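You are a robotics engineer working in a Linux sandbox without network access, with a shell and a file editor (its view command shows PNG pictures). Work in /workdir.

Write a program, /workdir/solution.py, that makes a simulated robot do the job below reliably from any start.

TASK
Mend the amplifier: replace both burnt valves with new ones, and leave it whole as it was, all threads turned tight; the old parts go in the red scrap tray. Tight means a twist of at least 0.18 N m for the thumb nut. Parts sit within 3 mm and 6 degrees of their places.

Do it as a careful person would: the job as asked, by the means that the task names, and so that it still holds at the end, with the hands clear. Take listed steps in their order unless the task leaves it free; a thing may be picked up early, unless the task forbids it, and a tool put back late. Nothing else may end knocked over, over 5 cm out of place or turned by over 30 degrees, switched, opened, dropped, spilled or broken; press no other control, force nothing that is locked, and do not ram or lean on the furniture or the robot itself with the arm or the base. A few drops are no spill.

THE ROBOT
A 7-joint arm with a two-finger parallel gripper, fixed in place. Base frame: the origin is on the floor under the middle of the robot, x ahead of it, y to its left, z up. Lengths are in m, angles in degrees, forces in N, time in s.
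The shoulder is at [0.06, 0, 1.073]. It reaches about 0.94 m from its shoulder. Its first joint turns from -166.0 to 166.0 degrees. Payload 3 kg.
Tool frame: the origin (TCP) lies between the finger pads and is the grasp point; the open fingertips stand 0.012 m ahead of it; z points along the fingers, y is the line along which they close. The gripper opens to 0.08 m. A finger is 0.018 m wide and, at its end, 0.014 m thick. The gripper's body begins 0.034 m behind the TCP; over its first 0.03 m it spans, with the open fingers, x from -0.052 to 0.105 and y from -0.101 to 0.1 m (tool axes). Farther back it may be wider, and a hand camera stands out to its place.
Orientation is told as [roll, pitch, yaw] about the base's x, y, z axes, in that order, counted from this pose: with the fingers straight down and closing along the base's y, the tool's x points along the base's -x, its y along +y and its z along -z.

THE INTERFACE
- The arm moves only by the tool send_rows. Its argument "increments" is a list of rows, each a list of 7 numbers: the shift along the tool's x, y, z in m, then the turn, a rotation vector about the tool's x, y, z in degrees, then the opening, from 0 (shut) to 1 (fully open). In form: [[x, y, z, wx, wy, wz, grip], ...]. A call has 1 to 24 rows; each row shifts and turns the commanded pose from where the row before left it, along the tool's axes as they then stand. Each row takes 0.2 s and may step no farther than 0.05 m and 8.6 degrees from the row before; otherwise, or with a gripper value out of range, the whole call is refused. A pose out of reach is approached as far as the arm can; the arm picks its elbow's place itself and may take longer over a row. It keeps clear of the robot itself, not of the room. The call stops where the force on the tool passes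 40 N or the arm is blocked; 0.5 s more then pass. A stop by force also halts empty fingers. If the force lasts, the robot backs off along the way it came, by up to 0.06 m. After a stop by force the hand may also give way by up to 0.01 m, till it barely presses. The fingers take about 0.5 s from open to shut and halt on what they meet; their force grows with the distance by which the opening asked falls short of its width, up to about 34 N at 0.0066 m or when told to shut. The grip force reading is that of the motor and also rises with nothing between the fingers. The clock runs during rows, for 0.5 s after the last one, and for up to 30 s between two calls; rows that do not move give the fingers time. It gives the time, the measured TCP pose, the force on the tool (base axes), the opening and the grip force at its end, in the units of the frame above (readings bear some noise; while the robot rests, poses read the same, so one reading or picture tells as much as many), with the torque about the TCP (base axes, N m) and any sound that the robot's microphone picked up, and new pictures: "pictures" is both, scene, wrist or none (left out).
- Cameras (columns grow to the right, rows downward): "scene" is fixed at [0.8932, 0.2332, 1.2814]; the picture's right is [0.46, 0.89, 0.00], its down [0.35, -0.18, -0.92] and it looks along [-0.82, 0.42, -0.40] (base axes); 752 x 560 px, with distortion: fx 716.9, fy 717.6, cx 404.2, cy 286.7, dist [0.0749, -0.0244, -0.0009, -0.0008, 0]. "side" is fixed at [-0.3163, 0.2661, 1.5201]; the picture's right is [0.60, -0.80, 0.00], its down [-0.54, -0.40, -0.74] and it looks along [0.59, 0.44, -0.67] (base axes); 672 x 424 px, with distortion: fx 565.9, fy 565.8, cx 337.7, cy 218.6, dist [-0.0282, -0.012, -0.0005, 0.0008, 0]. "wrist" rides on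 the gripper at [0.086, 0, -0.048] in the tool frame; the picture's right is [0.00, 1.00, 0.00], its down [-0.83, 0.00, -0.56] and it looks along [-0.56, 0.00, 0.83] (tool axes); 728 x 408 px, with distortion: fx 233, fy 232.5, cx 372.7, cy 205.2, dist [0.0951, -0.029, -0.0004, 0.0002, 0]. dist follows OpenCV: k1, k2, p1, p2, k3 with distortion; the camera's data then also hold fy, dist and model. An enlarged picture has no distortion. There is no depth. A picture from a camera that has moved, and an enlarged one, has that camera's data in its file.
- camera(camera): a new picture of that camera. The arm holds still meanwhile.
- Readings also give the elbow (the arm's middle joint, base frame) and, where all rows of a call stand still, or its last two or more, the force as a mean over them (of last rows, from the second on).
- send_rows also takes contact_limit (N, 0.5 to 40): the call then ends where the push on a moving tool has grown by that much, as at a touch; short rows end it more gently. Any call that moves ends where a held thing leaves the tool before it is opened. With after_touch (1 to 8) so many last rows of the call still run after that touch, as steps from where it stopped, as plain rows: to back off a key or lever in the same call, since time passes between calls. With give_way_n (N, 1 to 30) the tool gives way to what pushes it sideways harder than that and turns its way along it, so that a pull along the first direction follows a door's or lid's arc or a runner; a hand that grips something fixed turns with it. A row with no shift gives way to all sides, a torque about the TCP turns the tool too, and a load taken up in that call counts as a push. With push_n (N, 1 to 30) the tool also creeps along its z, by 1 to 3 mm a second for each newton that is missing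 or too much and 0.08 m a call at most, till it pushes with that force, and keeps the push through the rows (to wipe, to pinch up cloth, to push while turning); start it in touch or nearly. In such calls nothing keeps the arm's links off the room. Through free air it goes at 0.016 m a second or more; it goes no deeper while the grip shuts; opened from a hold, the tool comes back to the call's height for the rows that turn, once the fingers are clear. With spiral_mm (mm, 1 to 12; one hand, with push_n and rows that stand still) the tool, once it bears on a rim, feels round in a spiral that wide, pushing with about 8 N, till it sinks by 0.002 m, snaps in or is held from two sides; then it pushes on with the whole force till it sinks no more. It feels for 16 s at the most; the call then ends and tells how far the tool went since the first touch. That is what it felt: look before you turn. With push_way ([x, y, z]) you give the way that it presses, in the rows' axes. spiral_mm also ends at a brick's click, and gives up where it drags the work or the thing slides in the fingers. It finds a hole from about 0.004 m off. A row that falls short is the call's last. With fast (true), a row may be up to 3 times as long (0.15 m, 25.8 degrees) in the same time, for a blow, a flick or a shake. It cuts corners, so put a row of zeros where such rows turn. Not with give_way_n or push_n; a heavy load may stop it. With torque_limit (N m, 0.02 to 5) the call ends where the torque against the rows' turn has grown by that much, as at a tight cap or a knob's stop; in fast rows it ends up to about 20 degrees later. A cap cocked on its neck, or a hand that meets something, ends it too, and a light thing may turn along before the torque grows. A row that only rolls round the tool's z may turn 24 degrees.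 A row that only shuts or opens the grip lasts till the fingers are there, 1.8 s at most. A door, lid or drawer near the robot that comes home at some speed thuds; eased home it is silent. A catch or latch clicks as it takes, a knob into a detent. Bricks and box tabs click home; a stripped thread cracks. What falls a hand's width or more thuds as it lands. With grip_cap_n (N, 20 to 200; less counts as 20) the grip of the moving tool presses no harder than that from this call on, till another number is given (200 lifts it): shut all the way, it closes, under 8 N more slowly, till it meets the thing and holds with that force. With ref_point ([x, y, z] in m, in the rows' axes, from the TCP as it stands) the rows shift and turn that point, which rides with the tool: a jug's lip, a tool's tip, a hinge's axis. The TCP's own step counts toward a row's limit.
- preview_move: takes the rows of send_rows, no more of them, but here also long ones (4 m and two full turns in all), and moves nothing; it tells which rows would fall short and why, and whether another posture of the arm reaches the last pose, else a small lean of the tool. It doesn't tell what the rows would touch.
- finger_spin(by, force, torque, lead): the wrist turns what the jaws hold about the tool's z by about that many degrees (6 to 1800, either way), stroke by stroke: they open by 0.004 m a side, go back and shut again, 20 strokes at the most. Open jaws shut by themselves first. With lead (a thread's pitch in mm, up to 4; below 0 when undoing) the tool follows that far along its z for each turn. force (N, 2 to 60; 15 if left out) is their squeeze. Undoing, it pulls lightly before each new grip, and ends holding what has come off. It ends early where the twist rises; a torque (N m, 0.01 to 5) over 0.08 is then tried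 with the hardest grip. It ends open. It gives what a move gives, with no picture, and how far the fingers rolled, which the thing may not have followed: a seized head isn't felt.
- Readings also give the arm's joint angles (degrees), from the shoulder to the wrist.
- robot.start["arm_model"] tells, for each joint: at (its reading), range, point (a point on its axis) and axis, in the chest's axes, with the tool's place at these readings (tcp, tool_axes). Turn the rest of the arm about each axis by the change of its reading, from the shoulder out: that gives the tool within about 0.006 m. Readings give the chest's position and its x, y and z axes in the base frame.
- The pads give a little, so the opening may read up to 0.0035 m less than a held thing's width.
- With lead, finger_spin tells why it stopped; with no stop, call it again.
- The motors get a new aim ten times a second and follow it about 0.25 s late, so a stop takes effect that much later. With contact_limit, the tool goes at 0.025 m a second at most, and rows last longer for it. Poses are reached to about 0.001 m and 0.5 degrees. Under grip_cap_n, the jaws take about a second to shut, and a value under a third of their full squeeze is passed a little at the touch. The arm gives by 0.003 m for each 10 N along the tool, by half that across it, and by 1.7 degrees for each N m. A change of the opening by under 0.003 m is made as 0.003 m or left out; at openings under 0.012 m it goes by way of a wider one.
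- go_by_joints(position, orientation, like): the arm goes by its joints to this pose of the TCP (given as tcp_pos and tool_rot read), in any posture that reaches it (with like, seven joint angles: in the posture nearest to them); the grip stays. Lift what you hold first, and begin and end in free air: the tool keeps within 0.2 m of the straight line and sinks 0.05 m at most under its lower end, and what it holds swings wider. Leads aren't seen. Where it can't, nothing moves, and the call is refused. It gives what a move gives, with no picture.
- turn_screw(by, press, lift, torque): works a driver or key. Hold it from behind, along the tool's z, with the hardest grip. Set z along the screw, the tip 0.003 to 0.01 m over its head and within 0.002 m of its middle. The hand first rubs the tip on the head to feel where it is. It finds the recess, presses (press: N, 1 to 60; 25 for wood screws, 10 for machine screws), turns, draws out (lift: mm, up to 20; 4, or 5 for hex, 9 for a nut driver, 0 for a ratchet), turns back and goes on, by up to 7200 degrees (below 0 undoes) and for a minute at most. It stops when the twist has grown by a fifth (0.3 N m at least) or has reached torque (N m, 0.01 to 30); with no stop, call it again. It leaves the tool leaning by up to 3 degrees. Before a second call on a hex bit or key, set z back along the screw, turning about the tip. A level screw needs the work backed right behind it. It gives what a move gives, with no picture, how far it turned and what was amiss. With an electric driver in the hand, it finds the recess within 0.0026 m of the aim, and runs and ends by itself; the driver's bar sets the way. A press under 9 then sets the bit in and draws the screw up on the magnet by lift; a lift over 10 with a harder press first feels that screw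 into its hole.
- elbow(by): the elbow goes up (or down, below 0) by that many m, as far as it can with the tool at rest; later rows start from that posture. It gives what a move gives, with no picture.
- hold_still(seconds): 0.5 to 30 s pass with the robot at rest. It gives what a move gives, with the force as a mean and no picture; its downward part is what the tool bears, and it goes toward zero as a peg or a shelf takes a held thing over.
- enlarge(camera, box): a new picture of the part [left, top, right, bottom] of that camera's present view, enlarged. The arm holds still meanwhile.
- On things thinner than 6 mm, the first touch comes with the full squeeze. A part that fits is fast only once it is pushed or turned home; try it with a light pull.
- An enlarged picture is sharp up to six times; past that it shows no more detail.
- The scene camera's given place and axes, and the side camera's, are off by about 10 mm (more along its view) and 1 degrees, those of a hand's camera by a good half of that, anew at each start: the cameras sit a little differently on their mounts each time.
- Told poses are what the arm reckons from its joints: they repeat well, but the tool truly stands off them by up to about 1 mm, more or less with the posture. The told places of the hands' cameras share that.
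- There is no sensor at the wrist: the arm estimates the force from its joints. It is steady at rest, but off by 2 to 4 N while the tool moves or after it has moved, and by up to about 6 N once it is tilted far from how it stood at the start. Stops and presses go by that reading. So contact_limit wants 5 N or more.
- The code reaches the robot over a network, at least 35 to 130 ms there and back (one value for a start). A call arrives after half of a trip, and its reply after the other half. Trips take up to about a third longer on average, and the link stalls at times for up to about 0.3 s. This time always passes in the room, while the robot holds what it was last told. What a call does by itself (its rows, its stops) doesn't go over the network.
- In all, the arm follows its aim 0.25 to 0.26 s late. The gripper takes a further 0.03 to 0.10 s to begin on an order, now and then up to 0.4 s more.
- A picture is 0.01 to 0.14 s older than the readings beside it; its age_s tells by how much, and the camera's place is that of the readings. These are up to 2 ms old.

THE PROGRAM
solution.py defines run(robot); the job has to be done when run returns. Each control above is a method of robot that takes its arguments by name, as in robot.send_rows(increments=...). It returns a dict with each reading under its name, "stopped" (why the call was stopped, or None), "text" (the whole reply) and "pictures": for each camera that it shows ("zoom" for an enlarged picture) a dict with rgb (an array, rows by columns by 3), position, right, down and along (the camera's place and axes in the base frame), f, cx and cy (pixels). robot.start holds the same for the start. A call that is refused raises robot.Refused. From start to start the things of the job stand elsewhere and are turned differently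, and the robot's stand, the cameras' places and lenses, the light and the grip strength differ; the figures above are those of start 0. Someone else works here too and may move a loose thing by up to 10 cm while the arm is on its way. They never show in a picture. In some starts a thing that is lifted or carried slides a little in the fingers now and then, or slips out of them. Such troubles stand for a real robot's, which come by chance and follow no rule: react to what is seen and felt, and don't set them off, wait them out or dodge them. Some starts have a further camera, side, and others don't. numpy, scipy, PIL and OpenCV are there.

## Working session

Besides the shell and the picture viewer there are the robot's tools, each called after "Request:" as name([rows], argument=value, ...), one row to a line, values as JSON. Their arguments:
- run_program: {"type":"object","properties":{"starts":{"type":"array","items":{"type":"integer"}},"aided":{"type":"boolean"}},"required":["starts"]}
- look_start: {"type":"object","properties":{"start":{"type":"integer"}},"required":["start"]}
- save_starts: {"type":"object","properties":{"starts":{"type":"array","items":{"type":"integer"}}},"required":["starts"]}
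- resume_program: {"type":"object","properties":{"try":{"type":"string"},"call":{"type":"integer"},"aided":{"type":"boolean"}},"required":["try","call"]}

Start 0 reads:
time: 0.0
tcp_pos: [0.4178, 0.2796, 1.1031]
tool_rot: [0.0, 0.0, 0.0]
wrist_force: [0.0, 0.0, 0.0]
torque: [0.0, 0.0, 0.0]
opening: 0.0801
grasp_force: 0.1
joint angles: [36.8, -17.5, 1.2, 132.7, 0.4, 64.8, 37.7]
elbow: [0.0461, -0.0079, 1.3989]
chest position: [0.0, -0.0002, 1.073]
chest axes: [[1.0, -0.0004, 0.0], [0.0004, 1.0, 0.0], [0.0, 0.0, 1.0]]
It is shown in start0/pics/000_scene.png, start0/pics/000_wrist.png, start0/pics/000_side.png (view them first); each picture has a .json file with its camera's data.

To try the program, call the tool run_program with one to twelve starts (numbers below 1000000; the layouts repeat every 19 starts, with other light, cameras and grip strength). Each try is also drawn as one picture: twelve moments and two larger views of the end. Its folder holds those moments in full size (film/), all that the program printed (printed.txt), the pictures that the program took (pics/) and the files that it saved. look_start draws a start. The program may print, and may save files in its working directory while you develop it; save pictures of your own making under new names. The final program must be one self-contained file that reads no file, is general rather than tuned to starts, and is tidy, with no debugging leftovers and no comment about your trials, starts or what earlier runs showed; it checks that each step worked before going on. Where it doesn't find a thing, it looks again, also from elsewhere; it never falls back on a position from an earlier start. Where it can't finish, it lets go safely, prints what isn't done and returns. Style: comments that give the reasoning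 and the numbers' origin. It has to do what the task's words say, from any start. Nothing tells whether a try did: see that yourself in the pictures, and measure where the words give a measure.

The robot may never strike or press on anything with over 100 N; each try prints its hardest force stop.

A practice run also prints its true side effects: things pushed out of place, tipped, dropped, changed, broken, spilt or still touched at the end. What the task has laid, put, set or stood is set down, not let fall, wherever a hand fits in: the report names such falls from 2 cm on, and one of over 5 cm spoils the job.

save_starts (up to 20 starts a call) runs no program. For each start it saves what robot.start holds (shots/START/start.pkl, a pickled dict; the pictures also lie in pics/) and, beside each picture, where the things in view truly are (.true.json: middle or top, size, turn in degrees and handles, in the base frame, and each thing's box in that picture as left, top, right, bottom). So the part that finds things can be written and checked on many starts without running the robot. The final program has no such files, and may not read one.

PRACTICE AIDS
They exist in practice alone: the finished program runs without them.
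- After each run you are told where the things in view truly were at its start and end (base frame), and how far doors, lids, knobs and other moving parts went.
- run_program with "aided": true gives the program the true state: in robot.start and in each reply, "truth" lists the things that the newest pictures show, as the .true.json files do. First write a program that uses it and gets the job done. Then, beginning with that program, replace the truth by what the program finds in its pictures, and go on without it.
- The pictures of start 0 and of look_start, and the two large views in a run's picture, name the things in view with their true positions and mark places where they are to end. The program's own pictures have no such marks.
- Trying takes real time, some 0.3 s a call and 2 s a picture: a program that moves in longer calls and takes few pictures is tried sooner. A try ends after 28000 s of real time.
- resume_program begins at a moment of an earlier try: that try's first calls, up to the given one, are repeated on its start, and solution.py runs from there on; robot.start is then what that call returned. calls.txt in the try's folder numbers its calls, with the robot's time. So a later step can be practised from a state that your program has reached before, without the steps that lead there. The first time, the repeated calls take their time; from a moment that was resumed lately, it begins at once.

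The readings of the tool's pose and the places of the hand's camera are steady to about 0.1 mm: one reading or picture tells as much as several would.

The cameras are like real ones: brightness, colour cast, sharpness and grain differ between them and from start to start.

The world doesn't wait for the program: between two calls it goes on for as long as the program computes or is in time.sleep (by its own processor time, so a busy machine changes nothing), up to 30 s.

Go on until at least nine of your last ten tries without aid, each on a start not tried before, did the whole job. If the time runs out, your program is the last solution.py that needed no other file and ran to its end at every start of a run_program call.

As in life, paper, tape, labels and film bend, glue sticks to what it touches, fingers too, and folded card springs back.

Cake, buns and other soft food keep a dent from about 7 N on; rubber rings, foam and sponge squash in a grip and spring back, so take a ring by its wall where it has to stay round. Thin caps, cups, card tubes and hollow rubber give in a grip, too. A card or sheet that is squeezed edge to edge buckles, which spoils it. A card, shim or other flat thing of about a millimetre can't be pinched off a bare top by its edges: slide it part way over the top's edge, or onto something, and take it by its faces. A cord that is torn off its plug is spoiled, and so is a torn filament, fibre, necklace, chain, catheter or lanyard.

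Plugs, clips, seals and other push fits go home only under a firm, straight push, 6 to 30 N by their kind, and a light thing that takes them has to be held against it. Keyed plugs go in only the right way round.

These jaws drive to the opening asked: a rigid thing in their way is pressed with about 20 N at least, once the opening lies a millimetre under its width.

```bash
cd /workdir; ls -laR . | head -50; nproc; python3 -c "import cv2, scipy, numpy; print(cv2.__version__, scipy.__version__, numpy.__version__)"; for f in start0/pics/*.json; do echo $f; cat $f; echo; done
```

```text
.:
total 16
drwxr-xr-x  4 agent agent 4096 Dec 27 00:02 .
drwxr-xr-x 22 root  root  4096 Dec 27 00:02 ..
drwxr-xr-x  2 agent agent 4096 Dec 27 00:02 pics
drwxr-xr-x  3 agent agent 4096 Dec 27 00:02 start0

./pics:
total 8
drwxr-xr-x 2 agent agent 4096 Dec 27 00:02 .
drwxr-xr-x 4 agent agent 4096 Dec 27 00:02 ..

./start0:
total 12
drwxr-xr-x 3 agent agent 4096 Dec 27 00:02 .
drwxr-xr-x 4 agent agent 4096 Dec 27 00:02 ..
drwxr-xr-x 2 agent agent 4096 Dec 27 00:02 pics

./start0/pics:
total 1316
drwxr-xr-x 2 agent agent   4096 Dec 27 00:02 .
drwxr-xr-x 3 agent agent   4096 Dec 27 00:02 ..
-rw-r--r-- 1 agent agent    277 Jan  1  1970 000_scene.json
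-rw-r--r-- 1 agent agent 530967 Jan  1  1970 000_scene.png
-rw-r--r-- 1 agent agent    278 Jan  1  1970 000_side.json
-rw-r--r-- 1 agent agent 423792 Jan  1  1970 000_side.png
-rw-r--r-- 1 agent agent    271 Jan  1  1970 000_wrist.json
-rw-r--r-- 1 agent agent 366747 Jan  1  1970 000_wrist.png
2
4.12.0 1.16.1 2.3.5
start0/pics/000_scene.json
{"position": [0.8932, 0.2332, 1.2814], "right": [0.4572, 0.8894, 0.0], "down": [0.3528, -0.1814, -0.9179], "along": [-0.8164, 0.4197, -0.3967], "f": 716.9, "cx": 404.2, "cy": 286.7, "fy": 717.6, "dist": [0.0749, -0.0244, -0.0009, -0.0008, 0], "model": "radial", "age_s": 0.043}
start0/pics/000_side.json
{"position": [-0.3163, 0.2661, 1.5201], "right": [0.5998, -0.8002, 0.0], "down": [-0.5382, -0.4035, -0.7399], "along": [0.5921, 0.4438, -0.6727], "f": 565.9, "cx": 337.7, "cy": 218.6, "fy": 565.8, "dist": [-0.0282, -0.012, -0.0005, 0.0008, 0], "model": "radial", "age_s": 0.086}
start0/pics/000_wrist.json
{"position": [0.3314, 0.2792, 1.1506], "right": [0.0013, 1.0, -0.0], "down": [0.8267, -0.001, 0.5626], "along": [0.5626, -0.0007, -0.8267], "f": 233.0, "cx": 372.7, "cy": 205.2, "fy": 232.5, "dist": [0.0951, -0.029, -0.0004, 0.0002, 0], "model": "radial", "age_s": 0.019}
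```

View /workdir/start0/pics/000_scene.png

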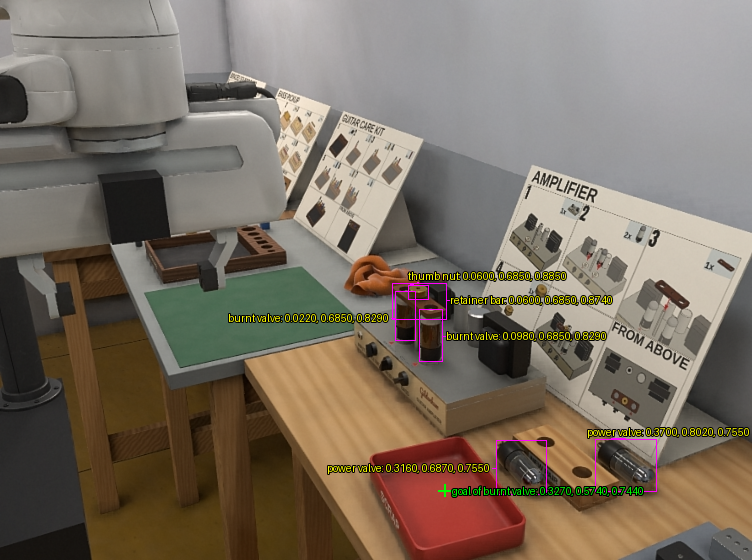

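View /workdir/start0/pics/000_wrist.png

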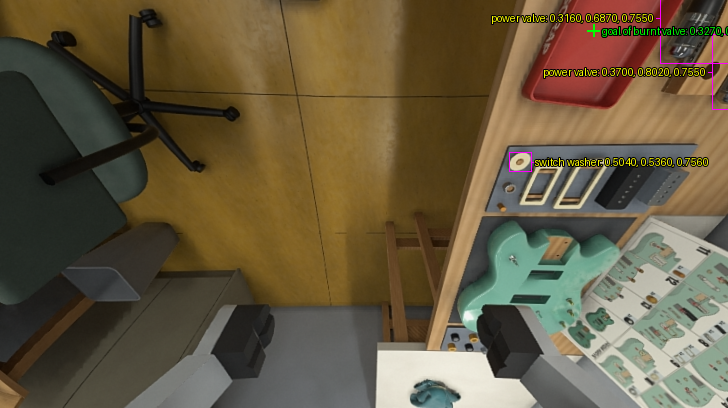

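View /workdir/start0/pics/000_side.png

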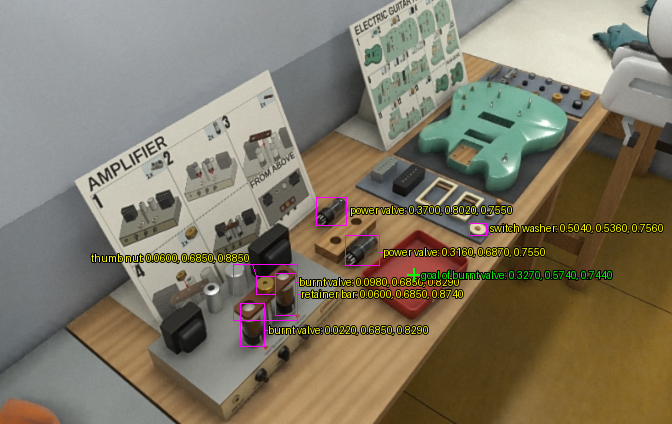

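Request:
save_starts(starts=[0,1,2,3,4,5,6,7,8,9,10,11,12,13,14,15,16,17,18])

```text
shots/0: start.pkl, pics/000_scene.true.json, pics/000_wrist.true.json, pics/000_side.true.json
shots/1: start.pkl, pics/000_scene.true.json, pics/000_wrist.true.json, pics/000_side.true.json
shots/2: start.pkl, pics/000_scene.true.json, pics/000_wrist.true.json, pics/000_side.true.json
shots/3: start.pkl, pics/000_scene.true.json, pics/000_wrist.true.json, pics/000_side.true.json
shots/4: start.pkl, pics/000_scene.true.json, pics/000_wrist.true.json, pics/000_side.true.json
shots/5: start.pkl, pics/000_scene.true.json, pics/000_wrist.true.json, pics/000_side.true.json
shots/6: start.pkl, pics/000_scene.true.json, pics/000_wrist.true.json, pics/000_side.true.json
shots/7: start.pkl, pics/000_scene.true.json, pics/000_wrist.true.json, pics/000_side.true.json
shots/8: start.pkl, pics/000_scene.true.json, pics/000_wrist.true.json, pics/000_side.true.json
shots/9: start.pkl, pics/000_scene.true.json, pics/000_wrist.true.json, pics/000_side.true.json
shots/10: start.pkl, pics/000_scene.true.json, pics/000_wrist.true.json, pics/000_side.true.json
shots/11: start.pkl, pics/000_scene.true.json, pics/000_wrist.true.json, pics/000_side.true.json
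shots/12: start.pkl, pics/000_scene.true.json, pics/000_wrist.true.json, pics/000_side.true.json
shots/13: start.pkl, pics/000_scene.true.json, pics/000_wrist.true.json, pics/000_side.true.json
shots/14: start.pkl, pics/000_scene.true.json, pics/000_wrist.true.json, pics/000_side.true.json
shots/15: start.pkl, pics/000_scene.true.json, pics/000_wrist.true.json, pics/000_side.true.json
shots/16: start.pkl, pics/000_scene.true.json, pics/000_wrist.true.json, pics/000_side.true.json
shots/17: start.pkl, pics/000_scene.true.json, pics/000_wrist.true.json, pics/000_side.true.json
shots/18: start.pkl, pics/000_scene.true.json, pics/000_wrist.true.json, pics/000_side.true.json
```

```bash
cd /workdir; ls -R shots/0; for f in shots/0/pics/*.true.json; do echo $f; cat $f; echo; done; python3 -c "
import pickle
s=pickle.load(open('shots/0/start.pkl','rb'))
for k,v in s.items():
    if k=='pictures':
        for c,p in v.items():
            print(c,{a:(b if a!='rgb' else b.shape) for a,b in p.items()})
    else: print(k,repr(v))
"
```

```text
shots/0:
pics
start.pkl

shots/0/pics:
000_scene.json
000_scene.png
000_scene.true.json
000_side.json
000_side.png
000_side.true.json
000_wrist.json
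000_wrist.png
000_wrist.true.json
shots/0/pics/000_scene.true.json
{"time_s": 0.0, "things": [{"name": "retainer bar", "centre": [0.06, 0.685, 0.874], "size": [0.112, 0.032, 0.008], "yaw": 0.0, "tilt": 0, "foot_top_z": [0.87, 0.878], "box": [392, 283, 446, 319]}, {"name": "power valve", "centre": [0.316, 0.687, 0.755], "size": [0.032, 0.032, 0.086], "yaw": 76.0, "tilt": 92, "foot_top_z": [0.735, 0.776], "box": [496, 440, 546, 494]}, {"name": "power valve", "centre": [0.37, 0.802, 0.755], "size": [0.032, 0.032, 0.086], "yaw": 82.0, "tilt": 92, "foot_top_z": [0.735, 0.776], "box": [595, 439, 656, 491]}, {"name": "thumb nut", "centre": [0.06, 0.685, 0.885], "size": [0.026, 0.026, 0.015], "yaw": 0.0, "tilt": 0, "foot_top_z": [0.878, 0.893], "box": [408, 285, 428, 299]}, {"name": "burnt valve", "centre": [0.022, 0.685, 0.829], "size": [0.032, 0.032, 0.086], "yaw": 0.0, "tilt": 0, "foot_top_z": [0.786, 0.872], "box": [395, 291, 415, 340]}, {"name": "burnt valve", "centre": [0.098, 0.685, 0.829], "size": [0.032, 0.032, 0.086], "yaw": 0.0, "tilt": 0, "foot_top_z": [0.786, 0.872], "box": [419, 309, 442, 361]}, {"name": "red scrap tray", "top": [0.327, 0.574, 0.744], "size": [0.16, 0.114], "yaw": 173.0}, {"name": "switch washer", "centre": [0.504, 0.536, 0.756], "size": [0.033, 0.033, 0.002], "yaw": 0.0, "tilt": 0, "foot_top_z": [0.755, 0.757]}]}
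shots/0/pics/000_side.true.json
{"time_s": 0.0, "things": [{"name": "retainer bar", "centre": [0.06, 0.685, 0.874], "size": [0.112, 0.032, 0.008], "yaw": 0.0, "tilt": 0, "foot_top_z": [0.87, 0.878], "box": [233, 264, 297, 320]}, {"name": "power valve", "centre": [0.316, 0.687, 0.755], "size": [0.032, 0.032, 0.086], "yaw": 76.0, "tilt": 92, "foot_top_z": [0.735, 0.776], "box": [345, 235, 379, 265]}, {"name": "power valve", "centre": [0.37, 0.802, 0.755], "size": [0.032, 0.032, 0.086], "yaw": 82.0, "tilt": 92, "foot_top_z": [0.735, 0.776], "box": [316, 197, 346, 225]}, {"name": "thumb nut", "centre": [0.06, 0.685, 0.885], "size": [0.026, 0.026, 0.015], "yaw": 0.0, "tilt": 0, "foot_top_z": [0.878, 0.893], "box": [256, 276, 275, 294]}, {"name": "burnt valve", "centre": [0.022, 0.685, 0.829], "size": [0.032, 0.032, 0.086], "yaw": 0.0, "tilt": 0, "foot_top_z": [0.786, 0.872], "box": [240, 303, 264, 346]}, {"name": "burnt valve", "centre": [0.098, 0.685, 0.829], "size": [0.032, 0.032, 0.086], "yaw": 0.0, "tilt": 0, "foot_top_z": [0.786, 0.872], "box": [275, 273, 295, 315]}, {"name": "red scrap tray", "top": [0.327, 0.574, 0.744], "size": [0.16, 0.114], "yaw": 173.0}, {"name": "switch washer", "centre": [0.504, 0.536, 0.756], "size": [0.033, 0.033, 0.002], "yaw": 0.0, "tilt": 0, "foot_top_z": [0.755, 0.757], "box": [469, 223, 486, 235]}]}
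shots/0/pics/000_wrist.true.json
{"time_s": 0.0, "things": [{"name": "retainer bar", "centre": [0.06, 0.685, 0.874], "size": [0.112, 0.032, 0.008], "yaw": 0.0, "tilt": 0, "foot_top_z": [0.87, 0.878]}, {"name": "power valve", "centre": [0.316, 0.687, 0.755], "size": [0.032, 0.032, 0.086], "yaw": 76.0, "tilt": 92, "foot_top_z": [0.735, 0.776], "box": [660, -24, 733, 63]}, {"name": "power valve", "centre": [0.37, 0.802, 0.755], "size": [0.032, 0.032, 0.086], "yaw": 82.0, "tilt": 92, "foot_top_z": [0.735, 0.776], "box": [712, 34, 773, 109]}, {"name": "thumb nut", "centre": [0.06, 0.685, 0.885], "size": [0.026, 0.026, 0.015], "yaw": 0.0, "tilt": 0, "foot_top_z": [0.878, 0.893]}, {"name": "burnt valve", "centre": [0.022, 0.685, 0.829], "size": [0.032, 0.032, 0.086], "yaw": 0.0, "tilt": 0, "foot_top_z": [0.786, 0.872]}, {"name": "burnt valve", "centre": [0.098, 0.685, 0.829], "size": [0.032, 0.032, 0.086], "yaw": 0.0, "tilt": 0, "foot_top_z": [0.786, 0.872]}, {"name": "red scrap tray", "top": [0.327, 0.574, 0.744], "size": [0.16, 0.114], "yaw": 173.0}, {"name": "switch washer", "centre": [0.504, 0.536, 0.756], "size": [0.033, 0.033, 0.002], "yaw": 0.0, "tilt": 0, "foot_top_z": [0.755, 0.757], "box": [509, 152, 531, 171]}]}
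stopped None
text 'time: 0.0\ntcp_pos: [0.4178, 0.2796, 1.1031]\ntool_rot: [0.0, 0.0, 0.0]\nwrist_force: [0.0, 0.0, 0.0]\ntorque: [0.0, 0.0, 0.0]\nopening: 0.0801\ngrasp_force: 0.1\njoint angles: [36.8, -17.5, 1.2, 132.7, 0.4, 64.8, 37.7]\nelbow: [0.0461, -0.0079, 1.3989]\nchest position: [0.0, -0.0002, 1.073]\nchest axes: [[1.0, -0.0004, 0.0], [0.0004, 1.0, 0.0], [0.0, 0.0, 1.0]]'
time 0.0
tcp_pos [0.4178, 0.2796, 1.1031]
tool_rot [0.0, 0.0, 0.0]
wrist_force [0.0, 0.0, 0.0]
torque [0.0, 0.0, 0.0]
opening 0.0801
grasp_force 0.1
joint angles [36.8, -17.5, 1.2, 132.7, 0.4, 64.8, 37.7]
elbow [0.0461, -0.0079, 1.3989]
chest position [0.0, -0.0002, 1.073]
chest axes [[1.0, -0.0004, 0.0], [0.0004, 1.0, 0.0], [0.0, 0.0, 1.0]]
scene {'position': array([0.8932, 0.2332, 1.2814]), 'right': array([0.4572, 0.8894, 0.    ]), 'down': array([ 0.3528, -0.1814, -0.9179]), 'along': array([-0.8164,  0.4197, -0.3967]), 'f': 716.9, 'cx': 404.2, 'cy': 286.7, 'fy': 717.6, 'dist': array([ 0.0749, -0.0244, -0.0009, -0.0008,  0.    ]), 'model': 'radial', 'age_s': 0.043, 'rgb': (560, 752, 3)}
wrist {'position': array([0.3314, 0.2792, 1.1506]), 'right': array([ 0.0013,  1.    , -0.    ]), 'down': array([ 0.8267, -0.001 ,  0.5626]), 'along': array([ 5.626e-01, -7.000e-04, -8.267e-01]), 'f': 233.0, 'cx': 372.7, 'cy': 205.2, 'fy': 232.5, 'dist': array([ 0.0951, -0.029 , -0.0004,  0.0002,  0.    ]), 'model': 'radial', 'age_s': 0.019, 'rgb': (408, 728, 3)}
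side {'position': array([-0.3163,  0.2661,  1.5201]), 'right': array([ 0.5998, -0.8002,  0.    ]), 'down': array([-0.5382, -0.4035, -0.7399]), 'along': array([ 0.5921,  0.4438, -0.6727]), 'f': 565.9, 'cx': 337.7, 'cy': 218.6, 'fy': 565.8, 'dist': array([-0.0282, -0.012 , -0.0005,  0.0008,  0.    ]), 'model': 'radial', 'age_s': 0.086, 'rgb': (424, 672, 3)}
arm_model {'at': [36.76, -17.47, 1.2, 132.69, 0.4, 64.8, 37.74], 'range': [[-164.0, 164.0], [-99.0, 99.0], [-164.0, 164.0], [6.0, 174.0], [-164.0, 164.0], [-33.0, 179.0], [-209.0, 119.0]], 'point': [[0.06, 0.0, 0.0], [0.06, 0.0, 0.0], [-0.016, -0.0568, 0.3014], [0.046, -0.0083, 0.3262], [0.3482, 0.2262, 0.2372], [0.3482, 0.2262, 0.2372], [0.4178, 0.28, 0.1301]], 'axis': [[0.0, 0.0, 1.0], [-0.5984, 0.8012, 0.0], [-0.2406, -0.1797, 0.9539], [-0.6142, 0.7891, -0.0063], [0.7155, 0.5536, -0.4262], [-0.6119, 0.7909, 0.0], [-0.0004, -0.0003, -1.0]], 'slides': [False, False, False, False, False, False, False], 'tcp': [0.4177, 0.28, 0.0301], 'tool_axes': [[-1.0, 0.0002, 0.0004], [0.0002, 1.0, -0.0003], [-0.0004, -0.0003, -1.0]]}
```

```bash
cd /workdir; python3 -c "
import pickle, json
for i in range(19):
    s=pickle.load(open(f'shots/{i}/start.pkl','rb'))
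    print('==',i,s['tcp_pos'],s['tool_rot'],s['joint angles'],s['chest position'],{c:(p['position'].tolist(),p['rgb'].shape[:2],p['f']) for c,p in s['pictures'].items()})
    seen=set()
    for c in s['pictures']:
        t=json.load(open(f'shots/{i}/pics/000_{c}.true.json'))
        for th in t['things']:
            k=(th['name'],tuple(th.get('centre',th.get('top'))))
            if k in seen: continue
            seen.add(k)
            print('   ',th['name'],th.get('centre',th.get('top')),th['size'],th['yaw'],th.get('tilt'))
"
python3 -c "
from PIL import Image
import glob
for cam in ['scene','side','wrist']:
  for k,rng in enumerate([range(0,9),range(9,19)]):
    W,H=640,440
    M=Image.new('RGB',(W*3,H*4 if k else H*3))
    for j,i in enumerate(rng):
        im=Image.open(f'/workdir/shots/{i}/pics/000_{cam}.png'); im.thumbnail((W,H))
        M.paste(im,((j%3)*W,(j//3)*H))
    M.save(f'/workdir/pics/m_{cam}{k}.png')
"
```

```text
== 0 [0.4178, 0.2796, 1.1031] [0.0, 0.0, 0.0] [36.8, -17.5, 1.2, 132.7, 0.4, 64.8, 37.7] [0.0, -0.0002, 1.073] {'scene': ([0.8932, 0.2332, 1.2814], (560, 752), 716.9), 'wrist': ([0.3314, 0.2792, 1.1506], (408, 728), 233.0), 'side': ([-0.3163, 0.2661, 1.5201], (424, 672), 565.9)}
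    retainer bar [0.06, 0.685, 0.874] [0.112, 0.032, 0.008] 0.0 0
    power valve [0.316, 0.687, 0.755] [0.032, 0.032, 0.086] 76.0 92
    power valve [0.37, 0.802, 0.755] [0.032, 0.032, 0.086] 82.0 92
    thumb nut [0.06, 0.685, 0.885] [0.026, 0.026, 0.015] 0.0 0
    burnt valve [0.022, 0.685, 0.829] [0.032, 0.032, 0.086] 0.0 0
    burnt valve [0.098, 0.685, 0.829] [0.032, 0.032, 0.086] 0.0 0
    red scrap tray [0.327, 0.574, 0.744] [0.16, 0.114] 173.0 None
    switch washer [0.504, 0.536, 0.756] [0.033, 0.033, 0.002] 0.0 0
== 1 [0.4063, 0.3681, 1.0973] [-0.1, 0.0, 0.2] [45.5, -8.3, 1.3, 124.1, 0.1, 64.2, 46.5] [0.0, 0.0001, 1.0731] {'scene': ([0.6923, -0.4346, 1.1579], (560, 752), 669.9), 'wrist': ([0.3207, 0.3668, 1.1446], (408, 728), 233.0), 'side': ([0.7553, -0.3246, 1.8896], (424, 672), 565.9)}
    retainer bar [0.562, 0.477, 0.874] [0.112, 0.032, 0.008] -45.0 0
    power valve [0.88, 0.284, 0.755] [0.032, 0.032, 0.086] 129.0 92
    power valve [0.796, 0.255, 0.755] [0.032, 0.032, 0.086] 36.0 92
    thumb nut [0.562, 0.477, 0.885] [0.026, 0.026, 0.015] -45.0 0
    burnt valve [0.535, 0.504, 0.829] [0.032, 0.032, 0.086] -45.0 0
    burnt valve [0.589, 0.45, 0.829] [0.032, 0.032, 0.086] -45.0 0
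    red scrap tray [0.693, 0.179, 0.744] [0.16, 0.114] 140.0 None
    amplifier chassis [0.587, 0.502, 0.815] [0.3, 0.174, 0.15] -45.0 0
== 2 [0.457, -0.1981, 1.1551] [0.0, 0.0, 0.1] [-17.4, -21.1, -8.0, 128.2, -3.0, 72.8, -24.1] [-0.0001, 0.0001, 1.073] {'scene': ([0.1532, 0.4866, 1.1673], (560, 752), 787.5), 'wrist': ([0.3714, -0.1989, 1.2023], (408, 728), 233.0), 'side': ([0.1646, -0.9018, 1.5911], (424, 672), 565.9)}
    retainer bar [0.785, 0.09, 0.874] [0.112, 0.032, 0.008] -90.0 0
    power valve [0.881, -0.281, 0.755] [0.032, 0.032, 0.086] 75.0 92
    power valve [0.786, -0.24, 0.755] [0.032, 0.032, 0.086] -9.0 92
    thumb nut [0.785, 0.09, 0.885] [0.026, 0.026, 0.015] -90.0 0
    burnt valve [0.785, 0.128, 0.829] [0.032, 0.032, 0.086] -90.0 0
    burnt valve [0.785, 0.052, 0.829] [0.032, 0.032, 0.086] -90.0 0
    red scrap tray [0.683, -0.224, 0.744] [0.16, 0.114] 94.0 None
== 3 [0.275, 0.458, 1.1428] [0.1, 0.0, -0.1] [64.0, -9.7, 0.8, 118.9, 0.1, 70.7, 64.8] [-0.0001, -0.0001, 1.0731] {'scene': ([0.9758, -0.7052, 1.1827], (560, 752), 787.5), 'wrist': ([0.1889, 0.4593, 1.1903], (408, 728), 233.0), 'side': ([-0.4614, 0.4579, 1.5827], (424, 672), 565.9)}
    retainer bar [0.456, 0.442, 0.874] [0.112, 0.032, 0.008] -45.0 0
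    power valve [0.66, 0.26, 0.756] [0.032, 0.032, 0.086] 34.0 92
    power valve [0.758, 0.252, 0.755] [0.032, 0.032, 0.086] 114.0 92
    thumb nut [0.456, 0.442, 0.885] [0.026, 0.026, 0.015] -45.0 0
    burnt valve [0.429, 0.469, 0.829] [0.032, 0.032, 0.086] -45.0 0
    burnt valve [0.483, 0.415, 0.829] [0.032, 0.032, 0.086] -45.0 0
    red scrap tray [0.571, 0.171, 0.744] [0.16, 0.114] 119.0 None
    amplifier chassis [0.481, 0.467, 0.815] [0.3, 0.174, 0.15] -45.0 0
== 4 [0.4344, -0.013, 1.1016] [0.0, 0.0, 0.0] [-0.1, -32.3, -1.7, 145.5, -1.0, 66.8, -1.1] [-0.0001, -0.0, 1.0729] {'scene': ([0.6562, -0.4805, 1.2483], (560, 752), 786.7), 'wrist': ([0.3498, -0.0133, 1.1492], (408, 728), 233.0), 'side': ([0.0363, 0.5042, 1.6268], (424, 672), 565.9)}
    retainer bar [0.527, 0.513, 0.874] [0.112, 0.032, 0.008] -45.0 0
    power valve [0.433, 0.475, 0.755] [0.032, 0.032, 0.086] 170.0 92
    power valve [0.83, 0.349, 0.755] [0.032, 0.032, 0.086] -147.0 92
    thumb nut [0.527, 0.513, 0.885] [0.026, 0.026, 0.015] -45.0 0
    burnt valve [0.5, 0.54, 0.829] [0.032, 0.032, 0.086] -45.0 0
    burnt valve [0.554, 0.486, 0.829] [0.032, 0.032, 0.086] -45.0 0
    red scrap tray [0.628, 0.25, 0.744] [0.16, 0.114] 141.0 None
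== 5 [0.1483, 0.3738, 1.161] [0.0, 0.0, 0.0] [73.7, -31.9, 2.5, 136.4, 1.3, 75.4, 75.5] [0.0001, -0.0, 1.0731] {'scene': ([0.2542, -0.2528, 1.1845], (560, 752), 761.7), 'wrist': ([0.0633, 0.374, 1.2085], (408, 728), 233.0), 'side': ([-0.3597, 0.6039, 1.5114], (424, 672), 565.9)}
    retainer bar [0.103, 0.654, 0.874] [0.112, 0.032, 0.008] -45.0 0
    power valve [0.431, 0.473, 0.755] [0.032, 0.032, 0.086] -153.0 92
    power valve [0.38, 0.535, 0.755] [0.032, 0.032, 0.086] -4.0 92
    thumb nut [0.103, 0.654, 0.885] [0.026, 0.026, 0.015] -45.0 0
    burnt valve [0.076, 0.681, 0.829] [0.032, 0.032, 0.086] -45.0 0
    burnt valve [0.129, 0.627, 0.829] [0.032, 0.032, 0.086] -45.0 0
    red scrap tray [0.217, 0.366, 0.744] [0.16, 0.114] 140.0 None
    scrap tray [0.217, 0.366, 0.756] [0.17, 0.125, 0.032] -40.0 0
== 6 [-0.0321, 0.4307, 1.0785] [0.0, 0.0, 0.0] [60.1, -24.3, 38.7, 137.1, 16.7, 63.3, 88.5] [0.0002, -0.0002, 1.073] {'scene': ([0.4694, -0.7175, 1.19], (560, 752), 787.5), 'wrist': ([-0.1166, 0.43, 1.1258], (408, 728), 233.0), 'side': ([0.4058, -0.0896, 1.6052], (424, 672), 495.3)}
    retainer bar [0.244, 0.583, 0.874] [0.112, 0.032, 0.008] -45.0 0
    power valve [0.444, 0.376, 0.755] [0.032, 0.032, 0.086] -141.0 92
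    power valve [0.6, 0.408, 0.755] [0.032, 0.032, 0.086] 115.0 92
    thumb nut [0.244, 0.583, 0.885] [0.026, 0.026, 0.015] -45.0 0
    burnt valve [0.217, 0.61, 0.829] [0.032, 0.032, 0.086] -45.0 0
    burnt valve [0.271, 0.556, 0.829] [0.032, 0.032, 0.086] -45.0 0
    red scrap tray [0.372, 0.292, 0.744] [0.16, 0.114] 137.0 None
== 7 [0.4368, 0.2113, 1.0732] [0.0, 0.0, 0.0] [28.1, -20.0, 1.1, 139.6, 0.4, 60.4, 29.0] [-0.0002, 0.0, 1.073] {'scene': ([-0.2864, 0.5038, 1.2683], (560, 752), 787.5), 'wrist': ([0.3506, 0.2103, 1.1207], (408, 728), 233.0), 'side': ([-0.7134, 0.7772, 1.901], (424, 672), 565.9)}
    retainer bar [0.315, 0.513, 0.874] [0.112, 0.032, 0.008] -45.0 0
    power valve [0.588, 0.299, 0.755] [0.032, 0.032, 0.086] -63.0 92
    power valve [0.555, 0.354, 0.793] [0.032, 0.032, 0.086] -71.0 0
    thumb nut [0.315, 0.513, 0.885] [0.026, 0.026, 0.015] -45.0 0
    burnt valve [0.288, 0.54, 0.829] [0.032, 0.032, 0.086] -45.0 0
    burnt valve [0.342, 0.486, 0.829] [0.032, 0.032, 0.086] -45.0 0
    red scrap tray [0.44, 0.238, 0.744] [0.16, 0.114] 141.0 None
    scrap tray [0.44, 0.238, 0.756] [0.17, 0.125, 0.032] -39.0 0
    switch washer [0.523, 0.093, 0.756] [0.033, 0.033, 0.002] -45.0 0
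    small pickup ring [0.592, 0.097, 0.757] [0.044, 0.084, 0.005] 45.0 0
    switch nut [0.56, 0.057, 0.758] [0.019, 0.019, 0.007] -45.0 0
    valve holder [0.544, 0.386, 0.752] [0.13, 0.056, 0.024] -71.0 0
    large pickup ring [0.64, 0.145, 0.757] [0.049, 0.101, 0.005] 45.0 0
    parts board [0.648, 0.153, 0.749] [0.14, 0.304, 0.019] -45.0 0
    switch tip [0.591, 0.025, 0.756] [0.01, 0.01, 0.017] -45.0 0
    bridge pickup [0.689, 0.194, 0.761] [0.035, 0.085, 0.026] 45.0 0
== 8 [0.225, 0.405, 1.0972] [-0.1, 0.1, 0.0] [67.1, -20.2, 0.7, 136.1, 0.3, 64.2, 67.5] [-0.0001, 0.0001, 1.0729] {'scene': ([0.6369, -0.6805, 1.4158], (560, 752), 787.5), 'wrist': ([0.1386, 0.4048, 1.1449], (408, 728), 233.0), 'side': ([0.6473, -0.3091, 1.8896], (424, 672), 565.9)}
    retainer bar [0.492, 0.548, 0.874] [0.112, 0.032, 0.008] -45.0 0
    power valve [0.735, 0.332, 0.755] [0.032, 0.032, 0.086] 45.0 92
    power valve [0.807, 0.353, 0.755] [0.032, 0.032, 0.086] -171.0 92
    thumb nut [0.491, 0.548, 0.885] [0.026, 0.026, 0.015] -45.0 0
    burnt valve [0.465, 0.575, 0.829] [0.032, 0.032, 0.086] -45.0 0
    burnt valve [0.518, 0.521, 0.829] [0.032, 0.032, 0.086] -45.0 0
    red scrap tray [0.614, 0.275, 0.744] [0.16, 0.114] 129.0 None
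== 9 [0.4416, 0.3033, 1.0771] [0.0, 0.0, 0.0] [38.4, -10.5, 0.1, 129.6, 0.0, 60.9, 38.5] [0.0, 0.0002, 1.0731] {'scene': ([0.3567, -0.3182, 1.1546], (560, 752), 767.2), 'wrist': ([0.3551, 0.3022, 1.1246], (408, 728), 233.0), 'side': ([-0.3753, 0.598, 1.5337], (424, 672), 565.9)}
    retainer bar [0.103, 0.654, 0.874] [0.112, 0.032, 0.008] -45.0 0
    power valve [0.427, 0.496, 0.755] [0.032, 0.032, 0.086] -153.0 92
    power valve [0.321, 0.445, 0.755] [0.032, 0.032, 0.086] -118.0 92
    thumb nut [0.103, 0.654, 0.885] [0.026, 0.026, 0.015] -45.0 0
    burnt valve [0.076, 0.681, 0.829] [0.032, 0.032, 0.086] -45.0 0
    burnt valve [0.129, 0.627, 0.829] [0.032, 0.032, 0.086] -45.0 0
    red scrap tray [0.227, 0.369, 0.744] [0.16, 0.114] 140.0 None
    bridge pickup [0.477, 0.336, 0.761] [0.035, 0.085, 0.026] 45.0 0
    large pickup ring [0.428, 0.286, 0.757] [0.049, 0.101, 0.005] 45.0 0
    small pickup ring [0.38, 0.238, 0.757] [0.044, 0.084, 0.005] 45.0 0
    parts board [0.436, 0.295, 0.749] [0.14, 0.304, 0.019] -45.0 0
    neck pickup [0.523, 0.381, 0.761] [0.03, 0.068, 0.026] 45.0 0
    switch nut [0.348, 0.198, 0.758] [0.019, 0.019, 0.007] -45.0 0
    switch washer [0.311, 0.235, 0.756] [0.033, 0.033, 0.002] -45.0 0
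    switch tip [0.379, 0.167, 0.756] [0.01, 0.01, 0.017] -45.0 0
    valve holder [0.355, 0.502, 0.752] [0.13, 0.056, 0.024] -47.0 0
== 10 [0.3744, 0.0937, 1.1334] [0.0, 0.0, 0.1] [18.0, -42.4, -1.2, 147.7, -0.8, 74.7, 17.3] [-0.0001, -0.0001, 1.0731] {'scene': ([0.2848, -0.8834, 1.146], (560, 752), 787.5), 'wrist': ([0.2881, 0.0929, 1.1807], (408, 728), 233.0), 'side': ([0.1896, 0.5731, 1.4957], (424, 672), 565.9)}
    retainer bar [0.685, 0.34, 0.874] [0.112, 0.032, 0.008] -90.0 0
    power valve [0.789, 0.105, 0.755] [0.032, 0.032, 0.086] -9.0 92
    power valve [0.73, 0.016, 0.755] [0.032, 0.032, 0.086] -94.0 92
    thumb nut [0.685, 0.34, 0.885] [0.026, 0.026, 0.015] -90.0 0
    burnt valve [0.685, 0.378, 0.829] [0.032, 0.032, 0.086] -90.0 0
    burnt valve [0.685, 0.302, 0.829] [0.032, 0.032, 0.086] -90.0 0
    red scrap tray [0.581, 0.05, 0.744] [0.16, 0.114] 91.0 None
    scrap tray [0.581, 0.05, 0.756] [0.17, 0.125, 0.032] -89.0 0
== 11 [0.0714, 0.4692, 1.1455] [0.0, 0.0, 0.0] [63.7, -17.6, 22.3, 125.1, 6.9, 71.4, 82.8] [-0.0002, -0.0, 1.0731] {'scene': ([-0.59, 0.7648, 1.1857], (560, 752), 771.1), 'wrist': ([-0.0142, 0.4684, 1.1927], (408, 728), 233.0), 'side': ([-0.5237, 0.776, 1.8653], (424, 672), 565.9)}
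    retainer bar [0.032, 0.725, 0.874] [0.112, 0.032, 0.008] -45.0 0
    power valve [0.376, 0.544, 0.755] [0.032, 0.032, 0.086] -70.0 92
    power valve [0.327, 0.47, 0.756] [0.032, 0.032, 0.086] 14.0 93
    thumb nut [0.032, 0.725, 0.885] [0.026, 0.026, 0.015] -45.0 0
    burnt valve [0.005, 0.752, 0.829] [0.032, 0.032, 0.086] -45.0 0
    burnt valve [0.059, 0.698, 0.829] [0.032, 0.032, 0.086] -45.0 0
    red scrap tray [0.147, 0.46, 0.744] [0.16, 0.114] 145.0 None
    scrap tray [0.147, 0.46, 0.756] [0.17, 0.125, 0.032] -35.0 0
    valve holder [0.263, 0.567, 0.752] [0.13, 0.056, 0.024] -45.0 0
== 12 [0.3809, 0.2757, 1.0793] [0.0, 0.0, 0.0] [39.8, -22.0, 0.8, 140.5, 0.4, 61.5, 40.4] [-0.0, 0.0001, 1.0729] {'scene': ([-0.1603, 0.3144, 1.1344], (560, 752), 730.9), 'wrist': ([0.294, 0.2756, 1.1268], (408, 728), 233.0), 'side': ([0.6532, -0.4082, 1.3332], (424, 672), 454.1)}
    retainer bar [0.492, 0.407, 0.874] [0.112, 0.032, 0.008] -45.0 0
    power valve [0.742, 0.295, 0.755] [0.032, 0.032, 0.086] -146.0 92
    power valve [0.762, 0.17, 0.756] [0.032, 0.032, 0.086] 77.0 92
    thumb nut [0.491, 0.407, 0.885] [0.026, 0.026, 0.015] -45.0 0
    burnt valve [0.465, 0.433, 0.829] [0.032, 0.032, 0.086] -45.0 0
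    burnt valve [0.518, 0.38, 0.829] [0.032, 0.032, 0.086] -45.0 0
    red scrap tray [0.608, 0.115, 0.744] [0.16, 0.114] 142.0 None
    amplifier chassis [0.516, 0.431, 0.815] [0.3, 0.174, 0.15] -45.0 0
    scrap tray [0.608, 0.115, 0.756] [0.17, 0.125, 0.032] -38.0 0
== 13 [0.4463, 0.171, 1.1461] [0.0, 0.0, 0.0] [22.2, -24.5, 1.4, 132.7, 0.6, 71.8, 23.3] [0.0001, 0.0, 1.073] {'scene': ([0.5033, -0.3738, 1.1747], (560, 752), 687.5), 'wrist': ([0.3604, 0.1721, 1.1939], (408, 728), 233.0), 'side': ([-0.2017, 0.5869, 1.4254], (424, 672), 565.9)}
    retainer bar [0.315, 0.513, 0.874] [0.112, 0.032, 0.008] -45.0 0
    power valve [0.623, 0.362, 0.761] [0.032, 0.032, 0.086] -2.0 101
    power valve [0.505, 0.333, 0.755] [0.032, 0.032, 0.086] 36.0 92
    thumb nut [0.315, 0.513, 0.885] [0.026, 0.026, 0.015] -45.0 0
    burnt valve [0.288, 0.54, 0.829] [0.032, 0.032, 0.086] -45.0 0
    burnt valve [0.342, 0.486, 0.829] [0.032, 0.032, 0.086] -45.0 0
    red scrap tray [0.426, 0.249, 0.744] [0.16, 0.114] 138.0 None
    switch washer [0.523, 0.093, 0.756] [0.033, 0.033, 0.002] -45.0 0
    scrap tray [0.426, 0.249, 0.756] [0.17, 0.125, 0.032] -42.0 0
    switch nut [0.56, 0.057, 0.758] [0.019, 0.019, 0.007] -45.0 0
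    small pickup ring [0.592, 0.097, 0.757] [0.044, 0.084, 0.005] 45.0 0
    large pickup ring [0.64, 0.145, 0.757] [0.049, 0.101, 0.005] 45.0 0
    switch tip [0.591, 0.025, 0.756] [0.01, 0.01, 0.017] -45.0 0
    parts board [0.648, 0.153, 0.749] [0.14, 0.304, 0.019] -45.0 0
== 14 [0.4245, 0.232, 1.1777] [-0.1, 0.1, -0.1] [30.4, -23.2, 1.7, 126.9, 0.7, 76.3, 31.9] [-0.0001, -0.0, 1.0731] {'scene': ([-0.1665, 0.6353, 1.1326], (560, 752), 787.5), 'wrist': ([0.3376, 0.2322, 1.2253], (408, 728), 233.0), 'side': ([-0.1971, 0.7362, 1.7356], (424, 672), 565.9)}
    retainer bar [0.492, 0.548, 0.874] [0.112, 0.032, 0.008] -45.0 0
    power valve [0.69, 0.366, 0.755] [0.032, 0.032, 0.086] 26.0 92
    power valve [0.791, 0.442, 0.756] [0.032, 0.032, 0.086] 43.0 92
    thumb nut [0.491, 0.548, 0.885] [0.026, 0.026, 0.015] -45.0 0
    burnt valve [0.465, 0.575, 0.829] [0.032, 0.032, 0.086] -45.0 0
    burnt valve [0.518, 0.521, 0.829] [0.032, 0.032, 0.086] -45.0 0
    red scrap tray [0.617, 0.292, 0.744] [0.16, 0.114] 133.0 None
== 15 [0.241, 0.4356, 1.1687] [0.0, 0.0, 0.0] [71.2, -16.2, -3.3, 121.7, -1.0, 74.4, 68.3] [0.0001, 0.0, 1.0729] {'scene': ([0.6242, -0.4276, 1.1906], (560, 752), 787.5), 'wrist': ([0.1559, 0.4359, 1.2161], (408, 728), 233.0), 'side': ([-0.3792, 0.6172, 1.3971], (424, 672), 565.9)}
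    retainer bar [0.173, 0.725, 0.874] [0.112, 0.032, 0.008] -45.0 0
    power valve [0.393, 0.609, 0.755] [0.032, 0.032, 0.086] -140.0 92
    power valve [0.438, 0.546, 0.756] [0.032, 0.032, 0.086] 125.0 92
    thumb nut [0.173, 0.725, 0.885] [0.026, 0.026, 0.015] -45.0 0
    burnt valve [0.146, 0.752, 0.829] [0.032, 0.032, 0.086] -45.0 0
    burnt valve [0.2, 0.698, 0.829] [0.032, 0.032, 0.086] -45.0 0
    red scrap tray [0.278, 0.45, 0.744] [0.16, 0.114] 134.0 None
    scrap tray [0.278, 0.45, 0.756] [0.17, 0.125, 0.032] -46.0 0
== 16 [0.3646, 0.2772, 1.0762] [0.0, 0.0, -0.1] [42.7, -24.0, -0.3, 142.7, -0.1, 61.3, 42.5] [0.0001, 0.0, 1.073] {'scene': ([0.6947, -0.3844, 1.1551], (560, 752), 695.6), 'wrist': ([0.2783, 0.2761, 1.1237], (408, 728), 233.0), 'side': ([0.0961, 0.463, 1.5854], (424, 672), 565.9)}
    retainer bar [0.456, 0.513, 0.874] [0.112, 0.032, 0.008] -45.0 0
    power valve [0.676, 0.294, 0.755] [0.032, 0.032, 0.086] -146.0 92
    power valve [0.757, 0.295, 0.755] [0.032, 0.032, 0.086] -4.0 92
    thumb nut [0.456, 0.513, 0.885] [0.026, 0.026, 0.015] -45.0 0
    burnt valve [0.429, 0.54, 0.829] [0.032, 0.032, 0.086] -45.0 0
    burnt valve [0.483, 0.486, 0.829] [0.032, 0.032, 0.086] -45.0 0
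    red scrap tray [0.573, 0.239, 0.744] [0.16, 0.114] 126.0 None
    scrap tray [0.573, 0.239, 0.756] [0.17, 0.125, 0.032] -54.0 0
    amplifier chassis [0.481, 0.537, 0.815] [0.3, 0.174, 0.15] -45.0 0
== 17 [0.0852, 0.5091, 1.159] [0.0, 0.0, 0.0] [66.0, -10.0, 19.8, 116.1, 3.5, 73.3, 84.4] [0.0001, 0.0001, 1.0731] {'scene': ([0.5313, -0.3664, 1.0813], (560, 752), 708.1), 'wrist': ([0.0003, 0.5088, 1.2063], (408, 728), 233.0), 'side': ([0.3887, -0.3746, 1.8132], (424, 672), 565.9)}
    retainer bar [0.244, 0.513, 0.874] [0.112, 0.032, 0.008] -45.0 0
    power valve [0.547, 0.352, 0.756] [0.032, 0.032, 0.086] -159.0 92
    power valve [0.533, 0.286, 0.756] [0.032, 0.032, 0.086] 107.0 92
    thumb nut [0.244, 0.513, 0.885] [0.026, 0.026, 0.015] -45.0 0
    burnt valve [0.217, 0.54, 0.829] [0.032, 0.032, 0.086] -45.0 0
    burnt valve [0.271, 0.486, 0.829] [0.032, 0.032, 0.086] -45.0 0
    red scrap tray [0.362, 0.249, 0.744] [0.16, 0.114] 148.0 None
    amplifier chassis [0.269, 0.537, 0.815] [0.3, 0.174, 0.15] -45.0 0
== 18 [0.3503, 0.3359, 1.105] [0.0, 0.0, 0.0] [48.7, -19.4, 0.4, 134.2, 0.2, 65.2, 49.1] [0.0, -0.0, 1.073] {'scene': ([-0.1007, 0.3855, 1.2497], (560, 752), 769.7), 'wrist': ([0.2651, 0.335, 1.1527], (408, 728), 233.0), 'side': ([0.8563, -0.2343, 1.3913], (424, 672), 456.1)}
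    retainer bar [0.562, 0.548, 0.874] [0.112, 0.032, 0.008] -45.0 0
    power valve [0.819, 0.386, 0.756] [0.032, 0.032, 0.086] -159.0 92
    power valve [0.546, 0.44, 0.755] [0.032, 0.032, 0.086] -64.0 92
    thumb nut [0.562, 0.548, 0.885] [0.026, 0.026, 0.015] -45.0 0
    burnt valve [0.535, 0.575, 0.829] [0.032, 0.032, 0.086] -45.0 0
    burnt valve [0.589, 0.521, 0.829] [0.032, 0.032, 0.086] -45.0 0
    red scrap tray [0.704, 0.261, 0.744] [0.16, 0.114] 138.0 None
```

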